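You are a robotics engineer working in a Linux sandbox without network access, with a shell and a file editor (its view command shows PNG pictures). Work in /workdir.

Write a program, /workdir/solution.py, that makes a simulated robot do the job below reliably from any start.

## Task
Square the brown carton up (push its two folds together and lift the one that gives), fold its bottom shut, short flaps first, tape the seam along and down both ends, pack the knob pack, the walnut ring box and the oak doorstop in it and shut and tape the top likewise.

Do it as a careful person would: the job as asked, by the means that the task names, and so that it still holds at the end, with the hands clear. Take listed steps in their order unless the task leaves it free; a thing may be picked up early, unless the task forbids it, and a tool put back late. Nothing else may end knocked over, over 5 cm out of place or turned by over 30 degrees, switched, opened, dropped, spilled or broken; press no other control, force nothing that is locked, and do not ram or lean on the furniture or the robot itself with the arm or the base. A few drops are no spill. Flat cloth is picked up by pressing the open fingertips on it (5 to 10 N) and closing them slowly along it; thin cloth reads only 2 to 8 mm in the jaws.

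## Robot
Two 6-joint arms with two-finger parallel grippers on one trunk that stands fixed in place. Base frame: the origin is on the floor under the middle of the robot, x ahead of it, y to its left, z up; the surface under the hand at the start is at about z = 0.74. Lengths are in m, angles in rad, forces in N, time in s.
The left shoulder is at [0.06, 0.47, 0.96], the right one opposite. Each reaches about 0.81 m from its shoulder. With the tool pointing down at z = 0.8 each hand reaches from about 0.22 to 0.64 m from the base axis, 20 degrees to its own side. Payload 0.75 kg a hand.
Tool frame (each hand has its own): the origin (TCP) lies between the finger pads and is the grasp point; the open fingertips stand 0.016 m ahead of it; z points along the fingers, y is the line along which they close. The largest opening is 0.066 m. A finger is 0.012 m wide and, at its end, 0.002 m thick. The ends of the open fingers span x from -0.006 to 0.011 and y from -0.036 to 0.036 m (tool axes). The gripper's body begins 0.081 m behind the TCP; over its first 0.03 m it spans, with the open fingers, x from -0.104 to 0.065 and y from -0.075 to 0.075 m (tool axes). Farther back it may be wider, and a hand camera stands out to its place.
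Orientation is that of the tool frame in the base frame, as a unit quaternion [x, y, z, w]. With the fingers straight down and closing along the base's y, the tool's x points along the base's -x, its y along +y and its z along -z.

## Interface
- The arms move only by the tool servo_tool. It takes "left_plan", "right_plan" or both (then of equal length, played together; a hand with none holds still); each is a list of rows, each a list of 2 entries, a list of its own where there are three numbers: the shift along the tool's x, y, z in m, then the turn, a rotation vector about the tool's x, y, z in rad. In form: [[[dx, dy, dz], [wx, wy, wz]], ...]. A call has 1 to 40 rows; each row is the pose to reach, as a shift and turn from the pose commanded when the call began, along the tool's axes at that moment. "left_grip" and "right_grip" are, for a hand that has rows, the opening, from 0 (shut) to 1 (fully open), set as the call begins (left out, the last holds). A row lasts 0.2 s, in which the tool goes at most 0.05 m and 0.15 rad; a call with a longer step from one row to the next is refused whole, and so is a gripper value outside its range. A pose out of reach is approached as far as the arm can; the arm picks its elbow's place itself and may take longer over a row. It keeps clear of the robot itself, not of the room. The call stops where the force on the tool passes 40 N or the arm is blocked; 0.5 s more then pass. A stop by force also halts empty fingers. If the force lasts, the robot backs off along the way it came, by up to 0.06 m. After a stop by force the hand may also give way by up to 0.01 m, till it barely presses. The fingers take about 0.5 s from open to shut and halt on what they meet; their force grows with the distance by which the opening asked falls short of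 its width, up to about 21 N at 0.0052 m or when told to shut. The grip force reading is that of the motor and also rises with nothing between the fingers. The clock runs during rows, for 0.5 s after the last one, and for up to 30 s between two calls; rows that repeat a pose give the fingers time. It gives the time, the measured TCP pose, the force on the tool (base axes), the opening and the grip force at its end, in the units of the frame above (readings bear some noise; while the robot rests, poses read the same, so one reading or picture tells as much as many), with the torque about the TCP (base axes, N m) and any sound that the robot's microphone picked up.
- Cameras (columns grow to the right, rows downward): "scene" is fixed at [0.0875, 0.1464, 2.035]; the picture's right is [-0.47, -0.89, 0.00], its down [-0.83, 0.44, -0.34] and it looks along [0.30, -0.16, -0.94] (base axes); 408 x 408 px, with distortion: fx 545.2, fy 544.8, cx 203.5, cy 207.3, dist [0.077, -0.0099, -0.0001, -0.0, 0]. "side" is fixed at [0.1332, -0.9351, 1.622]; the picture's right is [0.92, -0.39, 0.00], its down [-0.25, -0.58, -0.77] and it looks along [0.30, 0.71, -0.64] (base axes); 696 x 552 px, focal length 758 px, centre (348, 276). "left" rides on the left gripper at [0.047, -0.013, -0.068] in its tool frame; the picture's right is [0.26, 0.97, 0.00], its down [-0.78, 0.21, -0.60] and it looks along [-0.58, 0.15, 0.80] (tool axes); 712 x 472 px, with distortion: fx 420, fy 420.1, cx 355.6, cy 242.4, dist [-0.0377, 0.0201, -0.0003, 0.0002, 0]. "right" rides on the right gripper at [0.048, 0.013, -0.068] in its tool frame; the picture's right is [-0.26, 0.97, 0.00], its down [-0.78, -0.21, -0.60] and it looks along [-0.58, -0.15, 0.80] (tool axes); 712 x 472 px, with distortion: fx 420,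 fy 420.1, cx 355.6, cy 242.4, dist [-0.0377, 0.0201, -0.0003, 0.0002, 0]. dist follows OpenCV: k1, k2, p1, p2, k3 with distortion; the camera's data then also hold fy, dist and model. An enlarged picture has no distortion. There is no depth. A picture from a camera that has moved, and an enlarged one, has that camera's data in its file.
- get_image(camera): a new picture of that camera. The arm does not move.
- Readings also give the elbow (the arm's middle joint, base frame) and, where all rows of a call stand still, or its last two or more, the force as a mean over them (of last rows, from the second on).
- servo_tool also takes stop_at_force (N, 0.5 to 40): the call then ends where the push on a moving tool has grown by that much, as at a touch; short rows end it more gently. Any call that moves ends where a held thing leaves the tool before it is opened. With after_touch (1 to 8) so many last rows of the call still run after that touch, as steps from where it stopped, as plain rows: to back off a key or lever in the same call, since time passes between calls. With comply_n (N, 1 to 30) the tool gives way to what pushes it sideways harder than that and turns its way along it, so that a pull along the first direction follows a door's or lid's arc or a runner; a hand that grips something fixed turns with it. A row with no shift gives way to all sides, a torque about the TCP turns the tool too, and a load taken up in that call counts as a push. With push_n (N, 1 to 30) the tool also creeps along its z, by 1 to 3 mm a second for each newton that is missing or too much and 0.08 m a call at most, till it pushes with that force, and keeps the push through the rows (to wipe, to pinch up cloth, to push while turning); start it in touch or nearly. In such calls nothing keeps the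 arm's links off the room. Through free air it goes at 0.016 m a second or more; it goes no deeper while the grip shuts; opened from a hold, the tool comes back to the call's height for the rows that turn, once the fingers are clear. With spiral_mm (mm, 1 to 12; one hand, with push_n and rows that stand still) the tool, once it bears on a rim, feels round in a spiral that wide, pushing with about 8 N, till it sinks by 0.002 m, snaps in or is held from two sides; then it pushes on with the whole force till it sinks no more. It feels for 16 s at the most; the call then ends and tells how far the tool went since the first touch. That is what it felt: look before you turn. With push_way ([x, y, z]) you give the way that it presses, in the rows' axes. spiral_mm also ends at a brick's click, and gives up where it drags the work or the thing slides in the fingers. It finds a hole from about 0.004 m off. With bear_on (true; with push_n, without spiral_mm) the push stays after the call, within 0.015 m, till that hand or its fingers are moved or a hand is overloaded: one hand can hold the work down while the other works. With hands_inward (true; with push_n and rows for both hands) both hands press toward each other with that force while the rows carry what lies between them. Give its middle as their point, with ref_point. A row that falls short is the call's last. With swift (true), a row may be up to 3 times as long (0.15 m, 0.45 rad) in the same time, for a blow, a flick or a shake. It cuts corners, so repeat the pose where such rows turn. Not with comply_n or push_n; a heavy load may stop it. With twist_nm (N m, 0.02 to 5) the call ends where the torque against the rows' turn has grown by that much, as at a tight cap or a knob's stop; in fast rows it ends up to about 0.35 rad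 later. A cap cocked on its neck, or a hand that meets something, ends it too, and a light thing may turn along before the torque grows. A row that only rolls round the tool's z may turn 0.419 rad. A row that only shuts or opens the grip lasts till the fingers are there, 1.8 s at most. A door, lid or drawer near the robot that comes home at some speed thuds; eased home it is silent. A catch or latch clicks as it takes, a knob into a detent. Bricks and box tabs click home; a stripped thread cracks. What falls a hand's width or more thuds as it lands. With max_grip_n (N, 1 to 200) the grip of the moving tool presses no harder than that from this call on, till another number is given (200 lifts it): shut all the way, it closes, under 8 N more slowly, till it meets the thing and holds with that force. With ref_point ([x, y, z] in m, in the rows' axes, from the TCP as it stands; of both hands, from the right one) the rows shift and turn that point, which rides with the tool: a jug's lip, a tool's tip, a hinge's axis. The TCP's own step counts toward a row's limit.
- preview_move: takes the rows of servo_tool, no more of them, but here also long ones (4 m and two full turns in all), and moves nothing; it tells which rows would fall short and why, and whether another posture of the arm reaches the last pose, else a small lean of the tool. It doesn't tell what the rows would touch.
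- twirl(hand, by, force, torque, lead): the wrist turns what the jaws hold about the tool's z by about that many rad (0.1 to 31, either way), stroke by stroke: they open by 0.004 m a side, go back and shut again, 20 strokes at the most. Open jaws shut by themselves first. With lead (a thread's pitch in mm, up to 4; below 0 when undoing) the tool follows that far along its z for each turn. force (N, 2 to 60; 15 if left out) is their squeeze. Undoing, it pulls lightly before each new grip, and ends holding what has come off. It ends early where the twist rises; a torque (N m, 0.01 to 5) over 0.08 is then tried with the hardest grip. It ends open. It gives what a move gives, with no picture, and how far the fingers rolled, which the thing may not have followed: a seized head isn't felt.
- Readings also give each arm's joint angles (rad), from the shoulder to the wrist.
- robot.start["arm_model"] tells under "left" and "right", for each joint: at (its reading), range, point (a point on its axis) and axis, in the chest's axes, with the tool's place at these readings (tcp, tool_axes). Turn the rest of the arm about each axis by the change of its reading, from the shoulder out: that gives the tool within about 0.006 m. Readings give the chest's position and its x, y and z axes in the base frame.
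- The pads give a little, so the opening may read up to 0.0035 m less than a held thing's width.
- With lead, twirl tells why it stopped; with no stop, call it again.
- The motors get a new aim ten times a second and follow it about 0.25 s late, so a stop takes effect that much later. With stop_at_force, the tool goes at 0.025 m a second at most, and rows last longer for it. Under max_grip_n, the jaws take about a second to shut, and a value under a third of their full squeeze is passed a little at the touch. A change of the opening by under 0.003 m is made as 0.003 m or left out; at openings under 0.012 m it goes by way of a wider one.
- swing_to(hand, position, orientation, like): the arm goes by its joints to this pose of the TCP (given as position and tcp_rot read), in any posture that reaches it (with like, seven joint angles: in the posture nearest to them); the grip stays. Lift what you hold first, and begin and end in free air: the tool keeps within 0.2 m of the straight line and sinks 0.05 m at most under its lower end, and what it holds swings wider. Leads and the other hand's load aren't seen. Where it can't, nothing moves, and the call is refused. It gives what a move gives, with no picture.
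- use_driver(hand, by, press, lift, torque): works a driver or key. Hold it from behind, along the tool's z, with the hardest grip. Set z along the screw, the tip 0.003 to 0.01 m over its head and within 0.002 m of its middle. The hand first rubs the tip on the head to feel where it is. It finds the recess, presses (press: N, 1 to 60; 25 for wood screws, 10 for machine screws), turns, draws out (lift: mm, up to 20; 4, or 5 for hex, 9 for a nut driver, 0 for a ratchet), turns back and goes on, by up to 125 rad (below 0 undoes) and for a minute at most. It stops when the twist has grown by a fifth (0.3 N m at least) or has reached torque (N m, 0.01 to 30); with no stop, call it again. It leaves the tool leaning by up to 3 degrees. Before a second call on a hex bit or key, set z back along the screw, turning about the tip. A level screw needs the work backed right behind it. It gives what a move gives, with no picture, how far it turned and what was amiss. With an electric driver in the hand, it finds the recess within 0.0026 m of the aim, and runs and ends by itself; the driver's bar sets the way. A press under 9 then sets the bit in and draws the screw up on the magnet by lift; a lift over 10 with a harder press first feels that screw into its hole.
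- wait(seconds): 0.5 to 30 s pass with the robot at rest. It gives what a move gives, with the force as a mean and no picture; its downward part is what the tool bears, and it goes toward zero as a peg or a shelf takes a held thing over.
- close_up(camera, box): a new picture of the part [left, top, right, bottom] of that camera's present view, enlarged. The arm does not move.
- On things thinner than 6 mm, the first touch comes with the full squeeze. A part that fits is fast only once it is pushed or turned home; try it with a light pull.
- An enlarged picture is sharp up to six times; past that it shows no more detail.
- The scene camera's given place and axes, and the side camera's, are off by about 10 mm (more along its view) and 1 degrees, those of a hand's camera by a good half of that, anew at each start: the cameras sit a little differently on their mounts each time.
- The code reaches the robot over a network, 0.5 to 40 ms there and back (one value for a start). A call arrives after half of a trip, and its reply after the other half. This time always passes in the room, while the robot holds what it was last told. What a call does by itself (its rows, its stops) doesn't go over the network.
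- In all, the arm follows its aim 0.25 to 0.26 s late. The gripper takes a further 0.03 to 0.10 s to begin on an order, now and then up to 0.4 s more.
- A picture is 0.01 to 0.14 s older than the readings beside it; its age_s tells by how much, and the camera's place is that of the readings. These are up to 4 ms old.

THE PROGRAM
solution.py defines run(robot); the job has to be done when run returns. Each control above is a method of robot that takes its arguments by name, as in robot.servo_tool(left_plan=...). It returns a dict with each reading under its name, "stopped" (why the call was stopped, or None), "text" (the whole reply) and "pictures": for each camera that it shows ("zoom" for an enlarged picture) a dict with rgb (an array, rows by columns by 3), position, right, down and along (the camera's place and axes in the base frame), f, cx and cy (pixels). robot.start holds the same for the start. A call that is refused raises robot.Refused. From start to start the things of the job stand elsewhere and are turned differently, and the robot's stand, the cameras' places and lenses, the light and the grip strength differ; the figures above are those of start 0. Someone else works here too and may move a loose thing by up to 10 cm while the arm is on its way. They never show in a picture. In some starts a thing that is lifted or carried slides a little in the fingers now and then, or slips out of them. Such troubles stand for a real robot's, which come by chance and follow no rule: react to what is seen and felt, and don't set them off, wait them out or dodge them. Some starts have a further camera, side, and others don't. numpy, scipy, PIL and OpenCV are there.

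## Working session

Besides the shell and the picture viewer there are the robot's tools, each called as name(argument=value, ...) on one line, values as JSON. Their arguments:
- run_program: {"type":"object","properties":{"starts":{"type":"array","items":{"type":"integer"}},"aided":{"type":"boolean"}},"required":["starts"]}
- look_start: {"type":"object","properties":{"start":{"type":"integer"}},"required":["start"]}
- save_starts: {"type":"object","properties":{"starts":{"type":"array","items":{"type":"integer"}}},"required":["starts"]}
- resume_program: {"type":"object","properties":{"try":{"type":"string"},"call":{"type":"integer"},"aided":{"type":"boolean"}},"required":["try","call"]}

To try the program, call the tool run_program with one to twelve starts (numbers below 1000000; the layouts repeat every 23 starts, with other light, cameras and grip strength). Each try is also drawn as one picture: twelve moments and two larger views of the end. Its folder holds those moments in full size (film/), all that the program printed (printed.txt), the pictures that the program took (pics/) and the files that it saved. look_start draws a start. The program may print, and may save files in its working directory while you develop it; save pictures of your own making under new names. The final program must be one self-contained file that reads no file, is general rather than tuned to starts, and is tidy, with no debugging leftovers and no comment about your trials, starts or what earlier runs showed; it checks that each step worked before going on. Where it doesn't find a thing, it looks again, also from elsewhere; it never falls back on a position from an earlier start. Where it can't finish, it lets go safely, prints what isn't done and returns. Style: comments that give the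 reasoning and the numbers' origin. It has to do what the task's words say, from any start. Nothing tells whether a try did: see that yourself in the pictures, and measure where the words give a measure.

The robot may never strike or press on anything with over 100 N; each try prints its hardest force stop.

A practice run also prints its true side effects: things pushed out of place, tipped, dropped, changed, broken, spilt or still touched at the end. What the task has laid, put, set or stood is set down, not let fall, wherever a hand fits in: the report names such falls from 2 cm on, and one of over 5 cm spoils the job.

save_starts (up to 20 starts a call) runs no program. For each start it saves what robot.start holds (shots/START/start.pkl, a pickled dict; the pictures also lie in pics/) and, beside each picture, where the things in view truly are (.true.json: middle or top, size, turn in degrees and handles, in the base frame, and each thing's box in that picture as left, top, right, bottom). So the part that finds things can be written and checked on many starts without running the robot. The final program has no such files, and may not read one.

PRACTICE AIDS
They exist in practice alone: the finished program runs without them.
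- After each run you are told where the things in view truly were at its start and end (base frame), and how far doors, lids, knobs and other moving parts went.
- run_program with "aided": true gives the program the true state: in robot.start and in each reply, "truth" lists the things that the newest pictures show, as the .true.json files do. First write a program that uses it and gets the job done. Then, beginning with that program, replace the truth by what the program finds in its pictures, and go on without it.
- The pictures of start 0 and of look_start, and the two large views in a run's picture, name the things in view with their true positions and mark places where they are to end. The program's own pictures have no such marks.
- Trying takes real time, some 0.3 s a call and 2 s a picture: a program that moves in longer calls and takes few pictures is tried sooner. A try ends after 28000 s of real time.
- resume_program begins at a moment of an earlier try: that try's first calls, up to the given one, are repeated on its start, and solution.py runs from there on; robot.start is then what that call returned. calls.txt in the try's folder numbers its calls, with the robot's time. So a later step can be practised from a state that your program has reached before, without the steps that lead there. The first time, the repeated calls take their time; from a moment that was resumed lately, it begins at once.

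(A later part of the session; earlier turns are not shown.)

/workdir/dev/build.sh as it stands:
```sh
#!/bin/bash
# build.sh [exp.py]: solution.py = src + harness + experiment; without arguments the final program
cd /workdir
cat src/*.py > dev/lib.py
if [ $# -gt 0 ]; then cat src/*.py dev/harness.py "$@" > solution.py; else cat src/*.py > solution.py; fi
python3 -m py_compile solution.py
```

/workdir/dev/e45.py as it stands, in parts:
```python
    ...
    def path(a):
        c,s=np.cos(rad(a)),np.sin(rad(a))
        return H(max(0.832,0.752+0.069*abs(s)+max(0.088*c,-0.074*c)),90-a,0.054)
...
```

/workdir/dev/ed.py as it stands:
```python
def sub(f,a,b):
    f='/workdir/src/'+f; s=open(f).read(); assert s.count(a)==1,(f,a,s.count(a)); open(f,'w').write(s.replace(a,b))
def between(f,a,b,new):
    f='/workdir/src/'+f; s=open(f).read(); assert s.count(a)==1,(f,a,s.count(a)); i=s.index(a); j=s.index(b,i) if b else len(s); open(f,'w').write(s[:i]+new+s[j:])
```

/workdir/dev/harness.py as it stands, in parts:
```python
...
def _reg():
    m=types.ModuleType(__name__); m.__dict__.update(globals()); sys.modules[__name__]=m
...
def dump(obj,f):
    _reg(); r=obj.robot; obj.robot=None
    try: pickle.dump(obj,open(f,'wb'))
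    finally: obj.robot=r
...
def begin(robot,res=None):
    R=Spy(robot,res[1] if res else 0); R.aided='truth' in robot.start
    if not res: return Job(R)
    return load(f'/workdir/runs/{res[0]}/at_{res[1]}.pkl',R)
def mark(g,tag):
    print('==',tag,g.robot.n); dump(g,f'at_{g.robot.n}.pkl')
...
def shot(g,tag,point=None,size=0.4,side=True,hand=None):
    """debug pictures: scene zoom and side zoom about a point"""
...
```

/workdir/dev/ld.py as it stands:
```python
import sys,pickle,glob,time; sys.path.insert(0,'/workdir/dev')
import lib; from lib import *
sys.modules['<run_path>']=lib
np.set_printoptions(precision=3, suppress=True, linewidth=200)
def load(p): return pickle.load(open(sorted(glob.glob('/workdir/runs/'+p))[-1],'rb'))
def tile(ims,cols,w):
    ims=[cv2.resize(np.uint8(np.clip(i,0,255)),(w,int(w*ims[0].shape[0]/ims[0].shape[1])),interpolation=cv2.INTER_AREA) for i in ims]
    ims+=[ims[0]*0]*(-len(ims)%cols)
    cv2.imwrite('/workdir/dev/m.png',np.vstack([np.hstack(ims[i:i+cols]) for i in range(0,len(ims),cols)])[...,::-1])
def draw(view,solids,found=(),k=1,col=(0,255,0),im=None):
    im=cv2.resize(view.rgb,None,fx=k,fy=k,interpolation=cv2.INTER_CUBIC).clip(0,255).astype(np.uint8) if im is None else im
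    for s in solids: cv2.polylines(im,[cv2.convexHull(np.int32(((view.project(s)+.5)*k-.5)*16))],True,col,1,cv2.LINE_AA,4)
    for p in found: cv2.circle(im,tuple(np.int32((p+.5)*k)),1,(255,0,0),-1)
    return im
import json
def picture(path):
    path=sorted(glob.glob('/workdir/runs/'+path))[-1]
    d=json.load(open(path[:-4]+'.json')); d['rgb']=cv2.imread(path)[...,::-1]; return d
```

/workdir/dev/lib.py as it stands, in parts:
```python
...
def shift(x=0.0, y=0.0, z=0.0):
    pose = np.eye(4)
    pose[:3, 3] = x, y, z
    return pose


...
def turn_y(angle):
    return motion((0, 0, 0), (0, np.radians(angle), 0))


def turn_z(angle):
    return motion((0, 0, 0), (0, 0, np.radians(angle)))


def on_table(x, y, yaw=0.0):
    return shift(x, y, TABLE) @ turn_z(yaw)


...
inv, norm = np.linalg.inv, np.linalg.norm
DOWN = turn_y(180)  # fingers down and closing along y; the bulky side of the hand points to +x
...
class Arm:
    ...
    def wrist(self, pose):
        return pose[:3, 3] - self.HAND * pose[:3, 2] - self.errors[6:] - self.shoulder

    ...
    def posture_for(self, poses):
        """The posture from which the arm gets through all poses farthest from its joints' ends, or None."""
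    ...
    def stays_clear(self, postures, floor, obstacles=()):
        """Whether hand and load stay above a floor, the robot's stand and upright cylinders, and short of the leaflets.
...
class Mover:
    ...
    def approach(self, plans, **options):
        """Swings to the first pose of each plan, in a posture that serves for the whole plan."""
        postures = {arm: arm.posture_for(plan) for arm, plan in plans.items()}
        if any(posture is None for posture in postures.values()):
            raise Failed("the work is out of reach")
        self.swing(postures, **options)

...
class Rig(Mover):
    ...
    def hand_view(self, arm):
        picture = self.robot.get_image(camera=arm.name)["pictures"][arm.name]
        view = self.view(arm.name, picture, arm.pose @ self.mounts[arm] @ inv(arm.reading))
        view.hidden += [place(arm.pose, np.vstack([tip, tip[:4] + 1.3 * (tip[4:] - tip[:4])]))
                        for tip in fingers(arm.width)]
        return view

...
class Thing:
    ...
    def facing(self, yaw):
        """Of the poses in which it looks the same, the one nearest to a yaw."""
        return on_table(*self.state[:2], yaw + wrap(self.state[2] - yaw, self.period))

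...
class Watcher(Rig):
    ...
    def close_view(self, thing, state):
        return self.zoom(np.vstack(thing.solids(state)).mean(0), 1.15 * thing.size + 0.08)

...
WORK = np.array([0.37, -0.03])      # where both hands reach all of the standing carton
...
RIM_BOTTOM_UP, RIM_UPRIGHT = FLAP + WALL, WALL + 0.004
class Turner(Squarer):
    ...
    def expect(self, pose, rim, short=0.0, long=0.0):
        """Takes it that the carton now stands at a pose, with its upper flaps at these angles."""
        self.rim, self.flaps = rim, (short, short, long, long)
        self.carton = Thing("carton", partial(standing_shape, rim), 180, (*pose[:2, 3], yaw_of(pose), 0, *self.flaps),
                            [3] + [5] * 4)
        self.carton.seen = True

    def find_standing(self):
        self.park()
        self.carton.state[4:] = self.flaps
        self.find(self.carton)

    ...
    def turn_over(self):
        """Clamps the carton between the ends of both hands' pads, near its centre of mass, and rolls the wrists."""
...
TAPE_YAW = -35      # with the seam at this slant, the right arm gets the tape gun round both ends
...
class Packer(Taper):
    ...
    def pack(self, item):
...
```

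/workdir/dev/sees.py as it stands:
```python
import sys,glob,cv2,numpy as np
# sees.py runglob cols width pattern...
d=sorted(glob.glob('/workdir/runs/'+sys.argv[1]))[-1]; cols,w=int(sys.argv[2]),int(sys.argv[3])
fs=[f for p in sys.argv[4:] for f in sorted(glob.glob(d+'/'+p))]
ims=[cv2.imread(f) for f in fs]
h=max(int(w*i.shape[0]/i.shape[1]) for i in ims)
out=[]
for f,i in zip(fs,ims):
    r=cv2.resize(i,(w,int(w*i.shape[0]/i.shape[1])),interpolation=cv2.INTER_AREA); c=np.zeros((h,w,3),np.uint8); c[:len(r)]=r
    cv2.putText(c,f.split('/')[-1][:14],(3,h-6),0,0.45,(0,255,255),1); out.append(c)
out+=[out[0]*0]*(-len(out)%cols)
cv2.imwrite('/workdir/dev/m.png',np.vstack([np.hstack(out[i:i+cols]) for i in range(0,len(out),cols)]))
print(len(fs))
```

resume_program(try="082_start13", call=316, aided=true)

```text
start 13: the program ran to its end; ended at 709 s after 66 calls; force stops 0; side effects: none; picture: runs/083_start13/film.png
truly, at the start (base frame, m): brown carton middle [0.39, -0.09, 0.742], turned -90.0 degrees; knob pack middle [0.55, 0.005, 0.756], turned 97.0 degrees; brown carton inside top [0.348, -0.09, 0.808], turned -90.0 degrees; walnut ring box middle [0.393, 0.183, 0.759], turned 20.0 degrees; oak doorstop middle [0.466, 0.117, 0.757], turned 88.0 degrees; brown carton front bottom flap middle [0.309, -0.09, 0.742], turned to 0.0 degrees (shut 90.0, open 0.0); brown carton left bottom flap middle [0.313, -0.06, 0.748], turned to 0.0 degrees (shut 90.0, open 0.0); brown carton back bottom flap middle [0.309, -0.22, 0.75], turned to 0.0 degrees (shut 90.0, open 0.0); brown carton left wall middle [0.39, -0.06, 0.748], turned to 2.0 degrees (shut 90.0, open 0.0); brown carton back wall middle [0.39, -0.22, 0.75], turned to 178.0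 degrees (shut 90.0, open 0.0); brown carton left top flap middle [0.467, -0.06, 0.748], turned to 0.0 degrees (shut 90.0, open 0.0); brown carton front top flap middle [0.471, -0.09, 0.742], turned to 0.0 degrees (shut 90.0, open 0.0); brown carton back top flap middle [0.471, -0.22, 0.75], turned to 0.0 degrees (shut 90.0, open 0.0); red tape gun middle [0.434, -0.461, 0.769], turned 10.0 degrees; carton leaflet middle [0.719, -0.155, 0.873], turned -90.0 degrees
truly, at the end (base frame, m): brown carton middle [0.326, -0.091, 0.854], turned -37.0 degrees; knob pack middle [0.556, -0.341, 0.756], turned -60.0 degrees; brown carton inside top [0.366, -0.038, 0.896], turned -37.0 degrees; walnut ring box middle [0.566, 0.153, 0.759], turned 1.0 degrees; oak doorstop middle [0.538, 0.222, 0.757], turned -1.0 degrees; red tape gun middle [0.438, -0.459, 0.769], turned 11.0 degrees
truly, parts that move: brown carton front bottom flap turns from 90 (shut) to 0 (open) degrees: 0 at the start, 0 to 90.4 on the way, 90.2 at the end; brown carton left bottom flap turns from 90 (shut) to 0 (open) degrees: 0 at the start, 0 to 90.2 on the way, 90.1 at the end; brown carton back bottom flap turns from 90 (shut) to 0 (open) degrees: 0 at the start, 0 to 90.4 on the way, 90.4 at the end; brown carton left wall turns from 90 (shut) to 0 (open) degrees: 2 at the start, 2 to 87.4 on the way, 87.2 at the end; brown carton back wall turns from 90 (shut) to 0 (open) degrees: 178 at the start, 92.6 to 178 on the way, 92.8 at the end; brown carton left top flap turns from 90 (shut) to 0 (open) degrees: 0 at the start, 0 to 0 on the way, 0 at the end; brown carton front top flap turns from 90 (shut) to 0 (open) degrees: 0 at the start, 0 to 1.1 on the way, 1 at the end; brown carton back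 top flap turns from 90 (shut) to 0 (open) degrees: 0 at the start, -2.6 to 3.4 on the way, 1.5 at the end
320 hold seat [-2  0  0 -1 -9  0] 0.75 ['0.065', '0.022']
324 roll [135   5 -62] : 327 -94 854 -36 90 W 87.2 bb89 fb90 lb90 rb90 | l 1 1 -1 w65 | r -3 -3 3 w22
330 roll [125 -30 -62] : 327 -94 854 -36 90 W 87.2 bb89 fb90 lb90 rb90 | l 1 1 -1 w65 | r -2 -2 4 w22
332 roll [ 85 -12 -62] : 327 -94 854 -36 90 W 87.2 bb89 fb90 lb90 rb90 | l 1 1 -1 w65 | r -19 22 9 w22
336 roll [112  24 -50] : 327 -94 854 -36 90 W 87.2 bb89 fb90 lb90 rb90 | l 1 1 0 w65 | r -6 -3 7 w22
339 roll [ 85  26 -35] : 327 -94 854 -36 90 W 87.2 bb89 fb90 lb90 rb90 | l 1 1 0 w65 | r -6 -5 4 w22
341 roll [ 50  -5 -15] : 327 -94 854 -36 90 W 87.2 bb90 fb90 lb90 rb90 | l -4 -1 0 w66 | r -10 1 -17 w22
345 roll [-20  -5   0] : 327 -89 854 -37 90 W 87.2 bb90 fb90 lb90 rb90 bt3 | l -6 0 0 w66 | r 0 -4 -19 w22
347 roll [-88  -5  25] : 327 -89 854 -37 90 W 87.2 bb90 fb90 rb90 bt3 | l -6 0 0 w66 | r -1 0 -20 w22
353 roll [-100   24   45] : 327 -89 854 -37 90 W 87.2 bb90 fb90 lb90 rb90 bt3 | l -6 0 0 w66 | r -4 -6 -1 w22
356 roll [-122   10   58] : 327 -89 854 -37 90 W 87.2 bb90 fb90 lb90 rb90 bt3 | l -6 0 0 w66 | r -6 -5 -1 w22
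359 roll [-122  -18   64] : 327 -89 854 -37 90 W 87.2 bb90 fb90 lb90 rb90 bt3 | l -6 0 0 w66 | r -5 -4 2 w22
361 roll [-75 -45  64] : 327 -90 854 -37 90 W 87.2 bb90 fb90 lb90 rb90 bt3 | l -6 0 0 w66 | r 21 -12 -7 w22
363 roll [-160  -20   45] : 327 -90 854 -37 90 W 87.2 bb90 fb90 lb90 rb90 bt3 | l -6 0 0 w66 | r 3 -8 21 w22
366 roll [-60 110   0] : 327 -90 854 -37 90 W 87.2 bb90 fb90 lb90 rb90 bt3 | l -6 0 0 w66 | r -7 -19 13 w22
== taped 366
378 gun back : 326 -91 854 -37 90 W 87.2 bb90 fb90 lb90 rb90 | l -8 -3 11 w66 | r 12 0 13 w50
== back 379
381 see carton [366 -39] [-37   4  93  90  76  80] 0.80 1.00 | ([0.326, -0.091], -37.0)
```

```bash
cd /workdir; python3 dev/sees.py 083* 2 700 'see_381*'
```

```text
1
```

View /workdir/runs/083_start13/film.png

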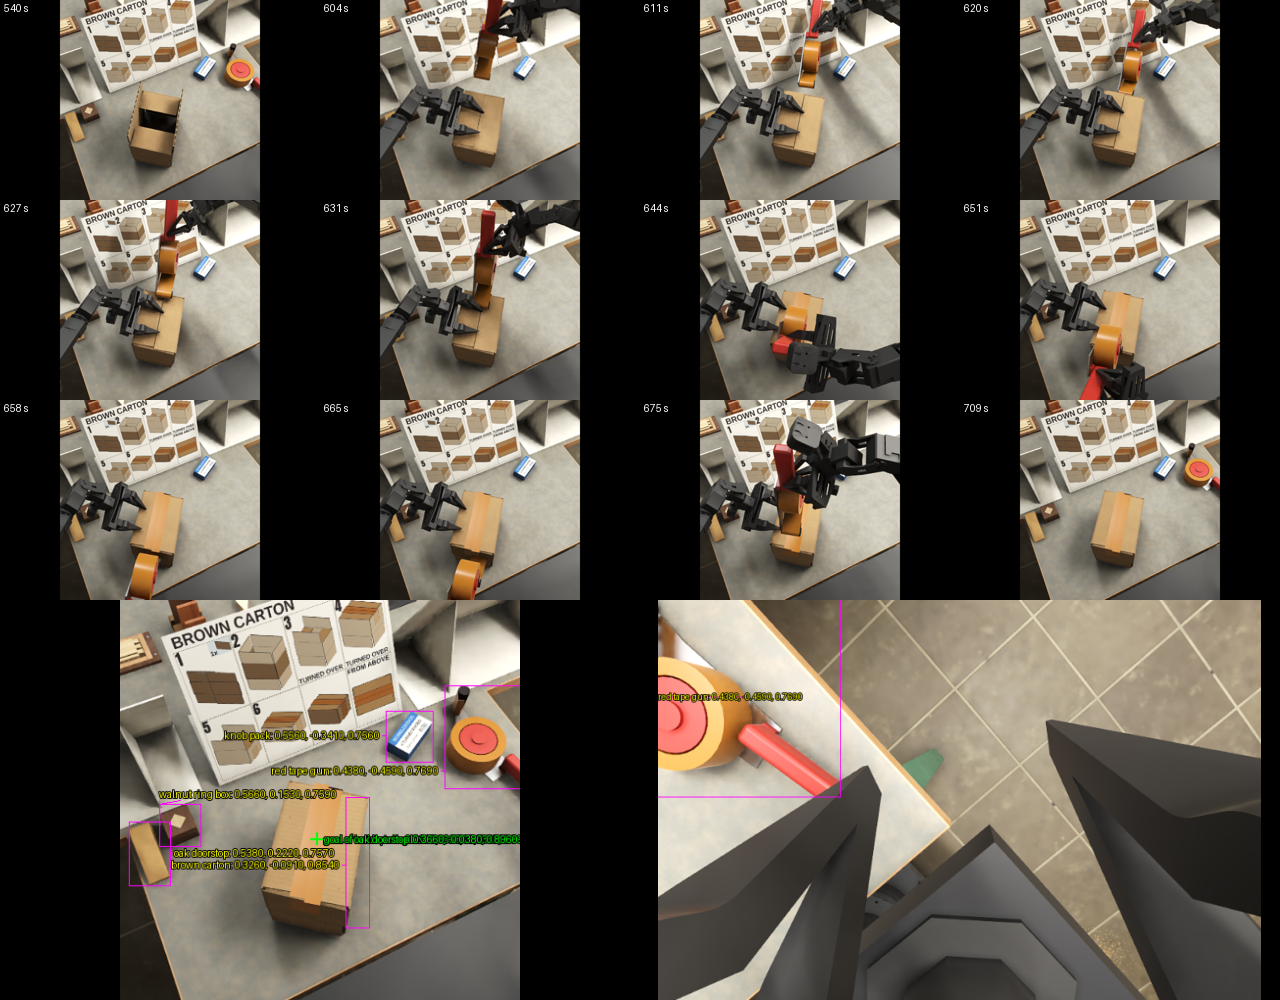

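```bash
cd /workdir; cat >> src/j_tape.py <<'E'

    def end_views(self):
        """Each hand looks at the end of the carton that is on its side."""
        self.approach({arm: [self.carton.facing(TAPE_YAW) @ turn_z(90 * (1 + arm.side)) @ shift(0.16, 0, self.rim + 0.04)
                             @ turn_y(35) @ turn_z(180) @ DOWN] for arm in self.arms}, grip=1.0, hold=2)
        return [self.hand_view(arm) for arm in self.arms]
E
cat > dev/x3.py <<'E'
@guarded
def run(robot):
    g=begin(robot,('083_start13',379)); g.expect(g.carton.pose,g.rim,90,90); g.find_standing()
    V=[g.close_view(g.carton,g.carton.state)]+g.end_views(); _reg(); pickle.dump((V,g.carton.facing(TAPE_YAW),g.rim),open('tape.pkl','wb'))
    g.turn_over(); mark(g,'over')
    for it in list(g.items): g.pack(it); mark(g,'packed'); shot(g,'packed')
E
dev/build.sh dev/x3.py
```

```text
(no output)
```

resume_program(try="083_start13", call=379, aided=true)

```text
start 13: the program ran to its end; ended at 709 s after 4 calls; force stops 0; side effects: none; picture: runs/084_start13/film.png
truly, at the start (base frame, m): brown carton middle [0.39, -0.09, 0.742], turned -90.0 degrees; knob pack middle [0.55, 0.005, 0.756], turned 97.0 degrees; brown carton inside top [0.348, -0.09, 0.808], turned -90.0 degrees; walnut ring box middle [0.393, 0.183, 0.759], turned 20.0 degrees; oak doorstop middle [0.466, 0.117, 0.757], turned 88.0 degrees; brown carton front bottom flap middle [0.309, -0.09, 0.742], turned to 0.0 degrees (shut 90.0, open 0.0); brown carton left bottom flap middle [0.313, -0.06, 0.748], turned to 0.0 degrees (shut 90.0, open 0.0); brown carton back bottom flap middle [0.309, -0.22, 0.75], turned to 0.0 degrees (shut 90.0, open 0.0); brown carton left wall middle [0.39, -0.06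, 0.748], turned to 2.0 degrees (shut 90.0, open 0.0); brown carton back wall middle [0.39, -0.22, 0.75], turned to 178.0 degrees (shut 90.0, open 0.0); brown carton left top flap middle [0.467, -0.06, 0.748], turned to 0.0 degrees (shut 90.0, open 0.0); brown carton front top flap middle [0.471, -0.09, 0.742], turned to 0.0 degrees (shut 90.0, open 0.0); brown carton back top flap middle [0.471, -0.22, 0.75], turned to 0.0 degrees (shut 90.0, open 0.0); red tape gun middle [0.434, -0.461, 0.769], turned 10.0 degrees; carton leaflet middle [0.719, -0.155, 0.873], turned -90.0 degrees
truly, at the end (base frame, m): brown carton middle [0.326, -0.091, 0.854], turned -37.0 degrees; knob pack middle [0.556, -0.341, 0.756], turned -60.0 degrees; brown carton inside top [0.366, -0.038, 0.896], turned -37.0 degrees; walnut ring box middle [0.566, 0.153, 0.759], turned 1.0 degrees; oak doorstop middle [0.538, 0.222, 0.757], turned -1.0 degrees; red tape gun middle [0.438, -0.459, 0.769], turned 11.0 degrees
truly, parts that move: brown carton front bottom flap turns from 90 (shut) to 0 (open) degrees: 0 at the start, 0 to 90.4 on the way, 90.2 at the end; brown carton left bottom flap turns from 90 (shut) to 0 (open) degrees: 0 at the start, 0 to 90.2 on the way, 90.1 at the end; brown carton back bottom flap turns from 90 (shut) to 0 (open) degrees: 0 at the start, 0 to 90.4 on the way, 90.4 at the end; brown carton left wall turns from 90 (shut) to 0 (open) degrees: 2 at the start, 2 to 87.2 on the way, 87.2 at the end; brown carton back wall turns from 90 (shut) to 0 (open) degrees: 178 at the start, 92.8 to 178 on the way, 92.8 at the end; brown carton left top flap turns from 90 (shut) to 0 (open) degrees: 0 at the start, 0 to 0 on the way, 0 at the end; brown carton front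 top flap turns from 90 (shut) to 0 (open) degrees: 0 at the start, 0 to 0 on the way, 0 at the end; brown carton back top flap turns from 90 (shut) to 0 (open) degrees: 0 at the start, 0 to 3.4 on the way, 1.5 at the end
381 see carton [366 -39] [-37   4  93  90  76  80] 0.78 1.00 | ([0.326, -0.091], -37.0)
line 1754, in run
line 1771, in run
line 1607, in end_views
line 397, in approach
<run_path>.Failed: the work is out of reach
```

```bash
cd /workdir/dev; cat > p5.py <<'E'
from ld import *
g=load('083_start13/at_379.pkl')
for arm in g.arms:
 for roll,az in itertools.product((0,180,90,-90),(0,-30,30)):
  for lean in (10,35):
   out=[]
   for rim in (RIM_BOTTOM_UP,RIM_UPRIGHT):
    g.expect(on_table(*WORK,-35),rim)
    p=g.carton.facing(TAPE_YAW)@turn_z(90*(1+arm.side))@shift(.1,0,rim)@turn_z(az)@shift(.06,0,.04)@turn_y(lean)@turn_z(roll)@DOWN
    q=arm.posture_for([p]); out.append(q if q is None else (q[3:].round(1),arm.stays_clear([q],.8)))
   if out[0] is not None and out[1] is not None: print(arm.name,roll,az,lean,'%.3f'%norm(arm.wrist(p)),*out)
E
python3 p5.py | sed 's/array//g;s/np.//g'
```

```text
left 0 0 10 0.435 (([-0.1,  1.1, -2.5]), True) (([-0.1,  0.9, -2.5]), True)
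left 0 0 35 0.360 (([-0.6,  0.7, -2. ]), True) (([-0.8,  0.5, -1.8]), True)
left 0 -30 35 0.329 (([0.1, 0.4, 3. ]), True) (([0.1, 0.2, 3. ]), True)
left 0 30 10 0.473 (([-0.2,  1.3, -1.9]), True) (([-0.2,  1.1, -1.9]), True)
left 0 30 35 0.440 (([-0.7,  1.1, -1.5]), True) (([-0.7,  1. , -1.4]), True)
left 180 0 10 0.435 (([-0.1,  1.1,  0.6]), True) (([-0.1,  0.9,  0.7]), True)
left 180 0 35 0.360 (([-0.6,  0.7,  1.1]), True) (([-0.8,  0.5,  1.4]), True)
left 180 -30 10 0.422 (([ 0. ,  1.1, -0. ]), True) (([ 0. ,  0.9, -0. ]), True)
left 180 -30 35 0.329 (([ 0.1,  0.4, -0.1]), True) (([ 0.1,  0.2, -0.2]), True)
left 180 30 10 0.473 (([-0.2,  1.3,  1.2]), True) (([-0.2,  1.1,  1.3]), True)
left 180 30 35 0.440 (([-0.7,  1.1,  1.7]), True) (([-0.7,  1. ,  1.8]), True)
left 90 0 10 0.435 (([-0.1,  1.1, -0.9]), True) (([-0.1,  0.9, -0.9]), True)
left 90 0 35 0.360 (([-0.6,  0.7, -0.4]), True) (([-0.8,  0.5, -0.2]), True)
left 90 -30 10 0.422 (([ 0. ,  1.1, -1.6]), True) (([ 0. ,  0.9, -1.6]), True)
left 90 -30 35 0.329 (([ 0.1,  0.4, -1.7]), True) (([ 0.1,  0.2, -1.7]), True)
left 90 30 10 0.473 (([-0.2,  1.3, -0.3]), True) (([-0.2,  1.1, -0.3]), True)
left 90 30 35 0.440 (([-0.7,  1.1,  0.1]), True) (([-0.7,  1. ,  0.2]), True)
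left -90 0 10 0.435 (([-0.1,  1.1,  2.2]), True) (([-0.1,  0.9,  2.2]), True)
left -90 0 35 0.360 (([ 2.5, -0.7, -0.4]), True) (([ 2.3, -0.6, -0.2]), True)
left -90 -30 10 0.422 (([0. , 1.1, 1.5]), True) (([0. , 0.9, 1.5]), True)
left -90 -30 35 0.329 (([0.1, 0.4, 1.5]), True) (([0.1, 0.2, 1.4]), True)
left -90 30 10 0.473 (([-0.2,  1.3,  2.8]), True) (([-0.2,  1.1,  2.9]), True)
left -90 30 35 0.440 (([ 2.5, -1.2,  0.1]), True) (([ 2.4, -1. ,  0.2]), True)
right 0 -30 10 0.541 (([0.2, 1.5, 1.7]), True) (([0.2, 1.3, 1.7]), True)
right 0 -30 35 0.527 (([0.6, 1.4, 1.4]), True) (([0.6, 1.3, 1.3]), True)
right 180 -30 10 0.541 (([ 0.2,  1.5, -1.4]), True) (([ 0.2,  1.3, -1.5]), True)
right 180 -30 35 0.527 (([ 0.6,  1.4, -1.7]), True) (([ 0.6,  1.3, -1.8]), True)
right 90 -30 10 0.541 (([0.2, 1.5, 0.1]), True) (([0.2, 1.3, 0.1]), True)
right 90 -30 35 0.527 (([ 0.6,  1.4, -0.1]), True) (([ 0.6,  1.3, -0.2]), True)
right -90 -30 10 0.541 (([-3. , -1.5,  0.1]), True) (([-3. , -1.3,  0.1]), True)
right -90 -30 35 0.527 (([-2.5, -1.4, -0.1]), True) (([-2.5, -1.3, -0.2]), True)
```

```bash
cd /workdir; python3 - <<'E'
import sys; sys.path.insert(0,'dev')
from ed import *
between('j_tape.py','    def end_views',None,'''    def end_views(self):
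        """Each hand looks at the end of the carton that is on its side, the right one from as far round as it reaches."""
        ends = {self.left: turn_z(180) @ shift(0.1), self.right: shift(0.1) @ turn_z(-30)}
        self.approach({arm: [self.carton.facing(TAPE_YAW) @ end @ shift(0.06, 0, self.rim + 0.04) @ turn_y(35)
                             @ turn_z(180) @ DOWN] for arm, end in ends.items()}, grip=1.0, hold=2)
        return [self.hand_view(arm) for arm in self.arms]
''')
E
dev/build.sh dev/x3.py
```

```text
(no output)
```

resume_program(try="083_start13", call=379, aided=true)

```text
start 13: the program ran to its end; ended at 1039 s after 202 calls; force stops 0; side effects: none; picture: runs/085_start13/film.png
truly, at the start (base frame, m): brown carton middle [0.39, -0.09, 0.742], turned -90.0 degrees; knob pack middle [0.55, 0.005, 0.756], turned 97.0 degrees; brown carton inside top [0.348, -0.09, 0.808], turned -90.0 degrees; walnut ring box middle [0.393, 0.183, 0.759], turned 20.0 degrees; oak doorstop middle [0.466, 0.117, 0.757], turned 88.0 degrees; brown carton front bottom flap middle [0.309, -0.09, 0.742], turned to 0.0 degrees (shut 90.0, open 0.0); brown carton left bottom flap middle [0.313, -0.06, 0.748], turned to 0.0 degrees (shut 90.0, open 0.0); brown carton back bottom flap middle [0.309, -0.22, 0.75], turned to 0.0 degrees (shut 90.0, open 0.0); brown carton left wall middle [0.39, -0.06, 0.748], turned to 2.0 degrees (shut 90.0, open 0.0); brown carton back wall middle [0.39, -0.22, 0.75], turned to 178.0 degrees (shut 90.0, open 0.0); brown carton left top flap middle [0.467, -0.06, 0.748], turned to 0.0 degrees (shut 90.0, open 0.0); brown carton front top flap middle [0.471, -0.09, 0.742], turned to 0.0 degrees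 (shut 90.0, open 0.0); brown carton back top flap middle [0.471, -0.22, 0.75], turned to 0.0 degrees (shut 90.0, open 0.0); red tape gun middle [0.434, -0.461, 0.769], turned 10.0 degrees; carton leaflet middle [0.719, -0.155, 0.873], turned -90.0 degrees
truly, at the end (base frame, m): brown carton middle [0.372, -0.097, 0.79], turned 179.0 degrees; knob pack middle [0.427, -0.022, 0.763], turned -91.0 degrees; brown carton inside top [0.373, -0.031, 0.748], turned 179.0 degrees; walnut ring box middle [0.369, -0.063, 0.764], turned 0.0 degrees; oak doorstop middle [0.317, -0.034, 0.764], turned -89.0 degrees; red tape gun middle [0.438, -0.459, 0.769], turned 11.0 degrees
truly, parts that move: brown carton front bottom flap turns from 90 (shut) to 0 (open) degrees: 0 at the start, 0 to 90.2 on the way, 90.2 at the end; brown carton left bottom flap turns from 90 (shut) to 0 (open) degrees: 0 at the start, 0 to 90.1 on the way, 89.9 at the end; brown carton back bottom flap turns from 90 (shut) to 0 (open) degrees: 0 at the start, 0 to 90.4 on the way, 90.2 at the end; brown carton left wall turns from 90 (shut) to 0 (open) degrees: 2 at the start, 2 to 87.2 on the way, 87.2 at the end; brown carton back wall turns from 90 (shut) to 0 (open) degrees: 178 at the start, 92.8 to 178 on the way, 92.8 at the end; brown carton left top flap turns from 90 (shut) to 0 (open) degrees: 0 at the start, 0 to 0 on the way, 0 at the end; brown carton front top flap turns from 90 (shut) to 0 (open) degrees: 0 at the start, -0.3 to 1 on the way, -0.3 at the end; brown carton back top flap turns from 90 (shut) to 0 (open) degrees: 0 at the start, 0 to 1.5 on the way, 1.1 at the end
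-97 790 179 90 W 87.2 bb90 fb90 lb90 rb90 | l -3 0 6 w23 | r 0 1 -1 w48
460 stow : 372 -97 790 179 90 W 87.2 bb90 fb90 lb90 rb90 | l -3 0 6 w23 | r 0 0 0 w48
462 stow : 372 -97 790 179 90 W 87.2 bb90 fb90 lb90 rb90 | l -3 0 6 w23 | r 1 1 0 w48
465 packed : 372 -97 790 179 90 W 87.2 bb90 fb90 lb90 rb90 | l -3 0 6 w23 | r 6 -1 19 w60
== packed 466
468 see carton [369 -29] [-1 -3  5 -2  2  3] 0.90 1.00 | ([0.372, -0.097], 179.0)
469 see oak do [536 224] [-1] 1.00 1.00 | ([0.538, 0.222], -1.0)
470 see walnut [563 155] [0] 0.98 1.00 | ([0.566, 0.153], 1.0)
471 see oak do [536 224] [-1] 0.99 1.00 | ([0.538, 0.222], -1.0)
473 see oak do [537 222] [0] 0.95 0.91 | ([0.538, 0.222], -1.0)
483 hold seat [ 0  2  4 -2  0 -1] 0.96 ['0.038', '0.060']
488 hold seat [-1 -1  0 -1  1  0] 0.93 ['0.038', '0.060']
498 see oak do [502 221] [180] 0.99 1.00 | ([0.504, 0.219], -180.0)
499 see walnut [563 155] [1] 0.99 1.00 | ([0.566, 0.153], 1.0)
502 see oak do [503 218] [179] 1.00 0.38 | ([0.504, 0.219], -180.0)
512 hold seat [ 0  1 -4  0  1  0] 0.98 ['0.037', '0.060']
514 see carton [369 -29] [-1 -3  5 -1  2  3] 0.89 0.49 | ([0.372, -0.097], 179.0)
515 hold seat [-8  0  0  0 -1  0] 0.41 ['0.037', '0.060']
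523 stow : 372 -97 790 179 90 W 87.2 bb90 fb90 lb90 rb90 | l -2 3 -9 w37 | r 0 -1 5 w60
526 stow : 372 -97 790 179 90 W 87.2 bb90 fb90 lb90 rb90 | l -1 -1 2 w37 | r 0 -1 5 w60
529 stow : 372 -97 790 179 90 W 87.2 bb90 fb90 lb90 rb90 | l 1 0 0 w37 | r 0 -1 5 w60
532 stow : 372 -97 790 179 90 W 87.2 bb90 fb90 lb90 rb90 | l 0 0 1 w37 | r 0 -1 5 w60
535 packed : 372 -97 790 179 90 W 87.2 bb90 fb90 lb90 rb90 | l -3 0 4 w48 | r 0 -1 5 w60
== packed 536
538 see carton [369 -29] [-1 -3  5 -2  2  3] 0.86 1.00 | ([0.372, -0.097], 179.0)
539 see walnut [563 155] [1] 0.99 1.00 | ([0.566, 0.153], 1.0)
541 see walnut [564 156] [1] 0.98 0.67 | ([0.566, 0.153], 1.0)
551 hold seat [4 1 7 0 0 0] 1.00 ['0.053', '0.060']
554 see carton [369 -29] [-1 -3  5 -1  2  3] 0.94 0.63 | ([0.372, -0.097], 179.0)
555 hold seat [-1  1  0  0  4  0] 0.57 ['0.053', '0.060']
563 stow : 372 -97 790 179 90 W 87.2 bb90 fb90 lb90 rb90 | l 1 0 1 w53 | r 0 -1 5 w60
566 stow : 372 -97 790 179 90 W 87.2 bb90 fb90 lb90 rb90 | l 0 0 0 w53 | r 0 -1 5 w60
572 stow : 372 -97 790 179 90 W 87.2 bb90 fb90 lb90 rb90 | l -1 2 -5 w53 | r 0 -1 5 w60
575 stow : 372 -97 790 179 90 W 87.2 bb90 fb90 lb90 rb90 | l 1 0 1 w53 | r 0 -1 5 w60
578 packed : 372 -97 790 179 90 W 87.2 bb90 fb90 lb90 rb90 | l 3 3 16 w64 | r 0 -1 5 w60
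== packed 579
```

```bash
cd /workdir; ls; wc -l src/*.py dev/*.py; ls runs | tail -5
```

```text
__pycache__
dev
pics
runs
shots
solution.py
src
start0
   404 src/a_core.py
   168 src/b_view.py
   137 src/c_cal.py
   122 src/d_things.py
    83 src/e_look.py
   195 src/f_items.py
   131 src/g_square.py
   167 src/h_flip.py
    90 src/i_flaps.py
   113 src/j_tape.py
    55 src/k_pack.py
    10 src/z_job.py
    91 dev/base.py
    51 dev/cam.py
    15 dev/e1.py
    21 dev/e10.py
    11 dev/e11.py
    12 dev/e12.py
    17 dev/e13.py
    20 dev/e14.py
    16 dev/e15.py
    26 dev/e16.py
     8 dev/e17.py
    16 dev/e18.py
    20 dev/e19.py
    16 dev/e2.py
    33 dev/e20.py
    24 dev/e21.py
    23 dev/e22.py
    21 dev/e23.py
    14 dev/e24.py
    19 dev/e25.py
    24 dev/e26.py
    21 dev/e27.py
    16 dev/e28.py
    20 dev/e29.py
    14 dev/e3.py
    15 dev/e30.py
    25 dev/e31.py
    20 dev/e32.py
    13 dev/e33.py
    20 dev/e34.py
    19 dev/e35.py
    15 dev/e36.py
    23 dev/e37.py
    29 dev/e38.py
    24 dev/e39.py
    16 dev/e4.py
    20 dev/e40.py
     7 dev/e41.py
    13 dev/e42.py
    20 dev/e43.py
     7 dev/e44.py
    24 dev/e45.py
    27 dev/e46.py
    15 dev/e5.py
     5 dev/e6.py
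    16 dev/e7.py
    16 dev/e8.py
    21 dev/e9.py
     4 dev/ed.py
    16 dev/fake.py
    42 dev/fite.py
    27 dev/fitk.py
    18 dev/fitt.py
    93 dev/harness.py
   214 dev/kin.py
    15 dev/lay.py
    18 dev/ld.py
  1675 dev/lib.py
    11 dev/mont.py
    13 dev/p1.py
    15 dev/p2.py
    10 dev/p3.py
    16 dev/p4.py
    11 dev/p5.py
     9 dev/plan.py
    17 dev/rect.py
    13 dev/sees.py
    45 dev/sim.py
     9 dev/t1.py
    15 dev/t2.py
    20 dev/t3.py
     9 dev/t4.py
    10 dev/t5.py
     4 dev/t6.py
    25 dev/t7.py
    15 dev/t8.py
    12 dev/tab.py
    14 dev/tru.py
     7 dev/txt.py
    12 dev/x1.py
     5 dev/x2.py
     6 dev/x3.py
     7 dev/x4.py
  5106 total
081_start13
082_start13
083_start13
084_start13
085_start13
```

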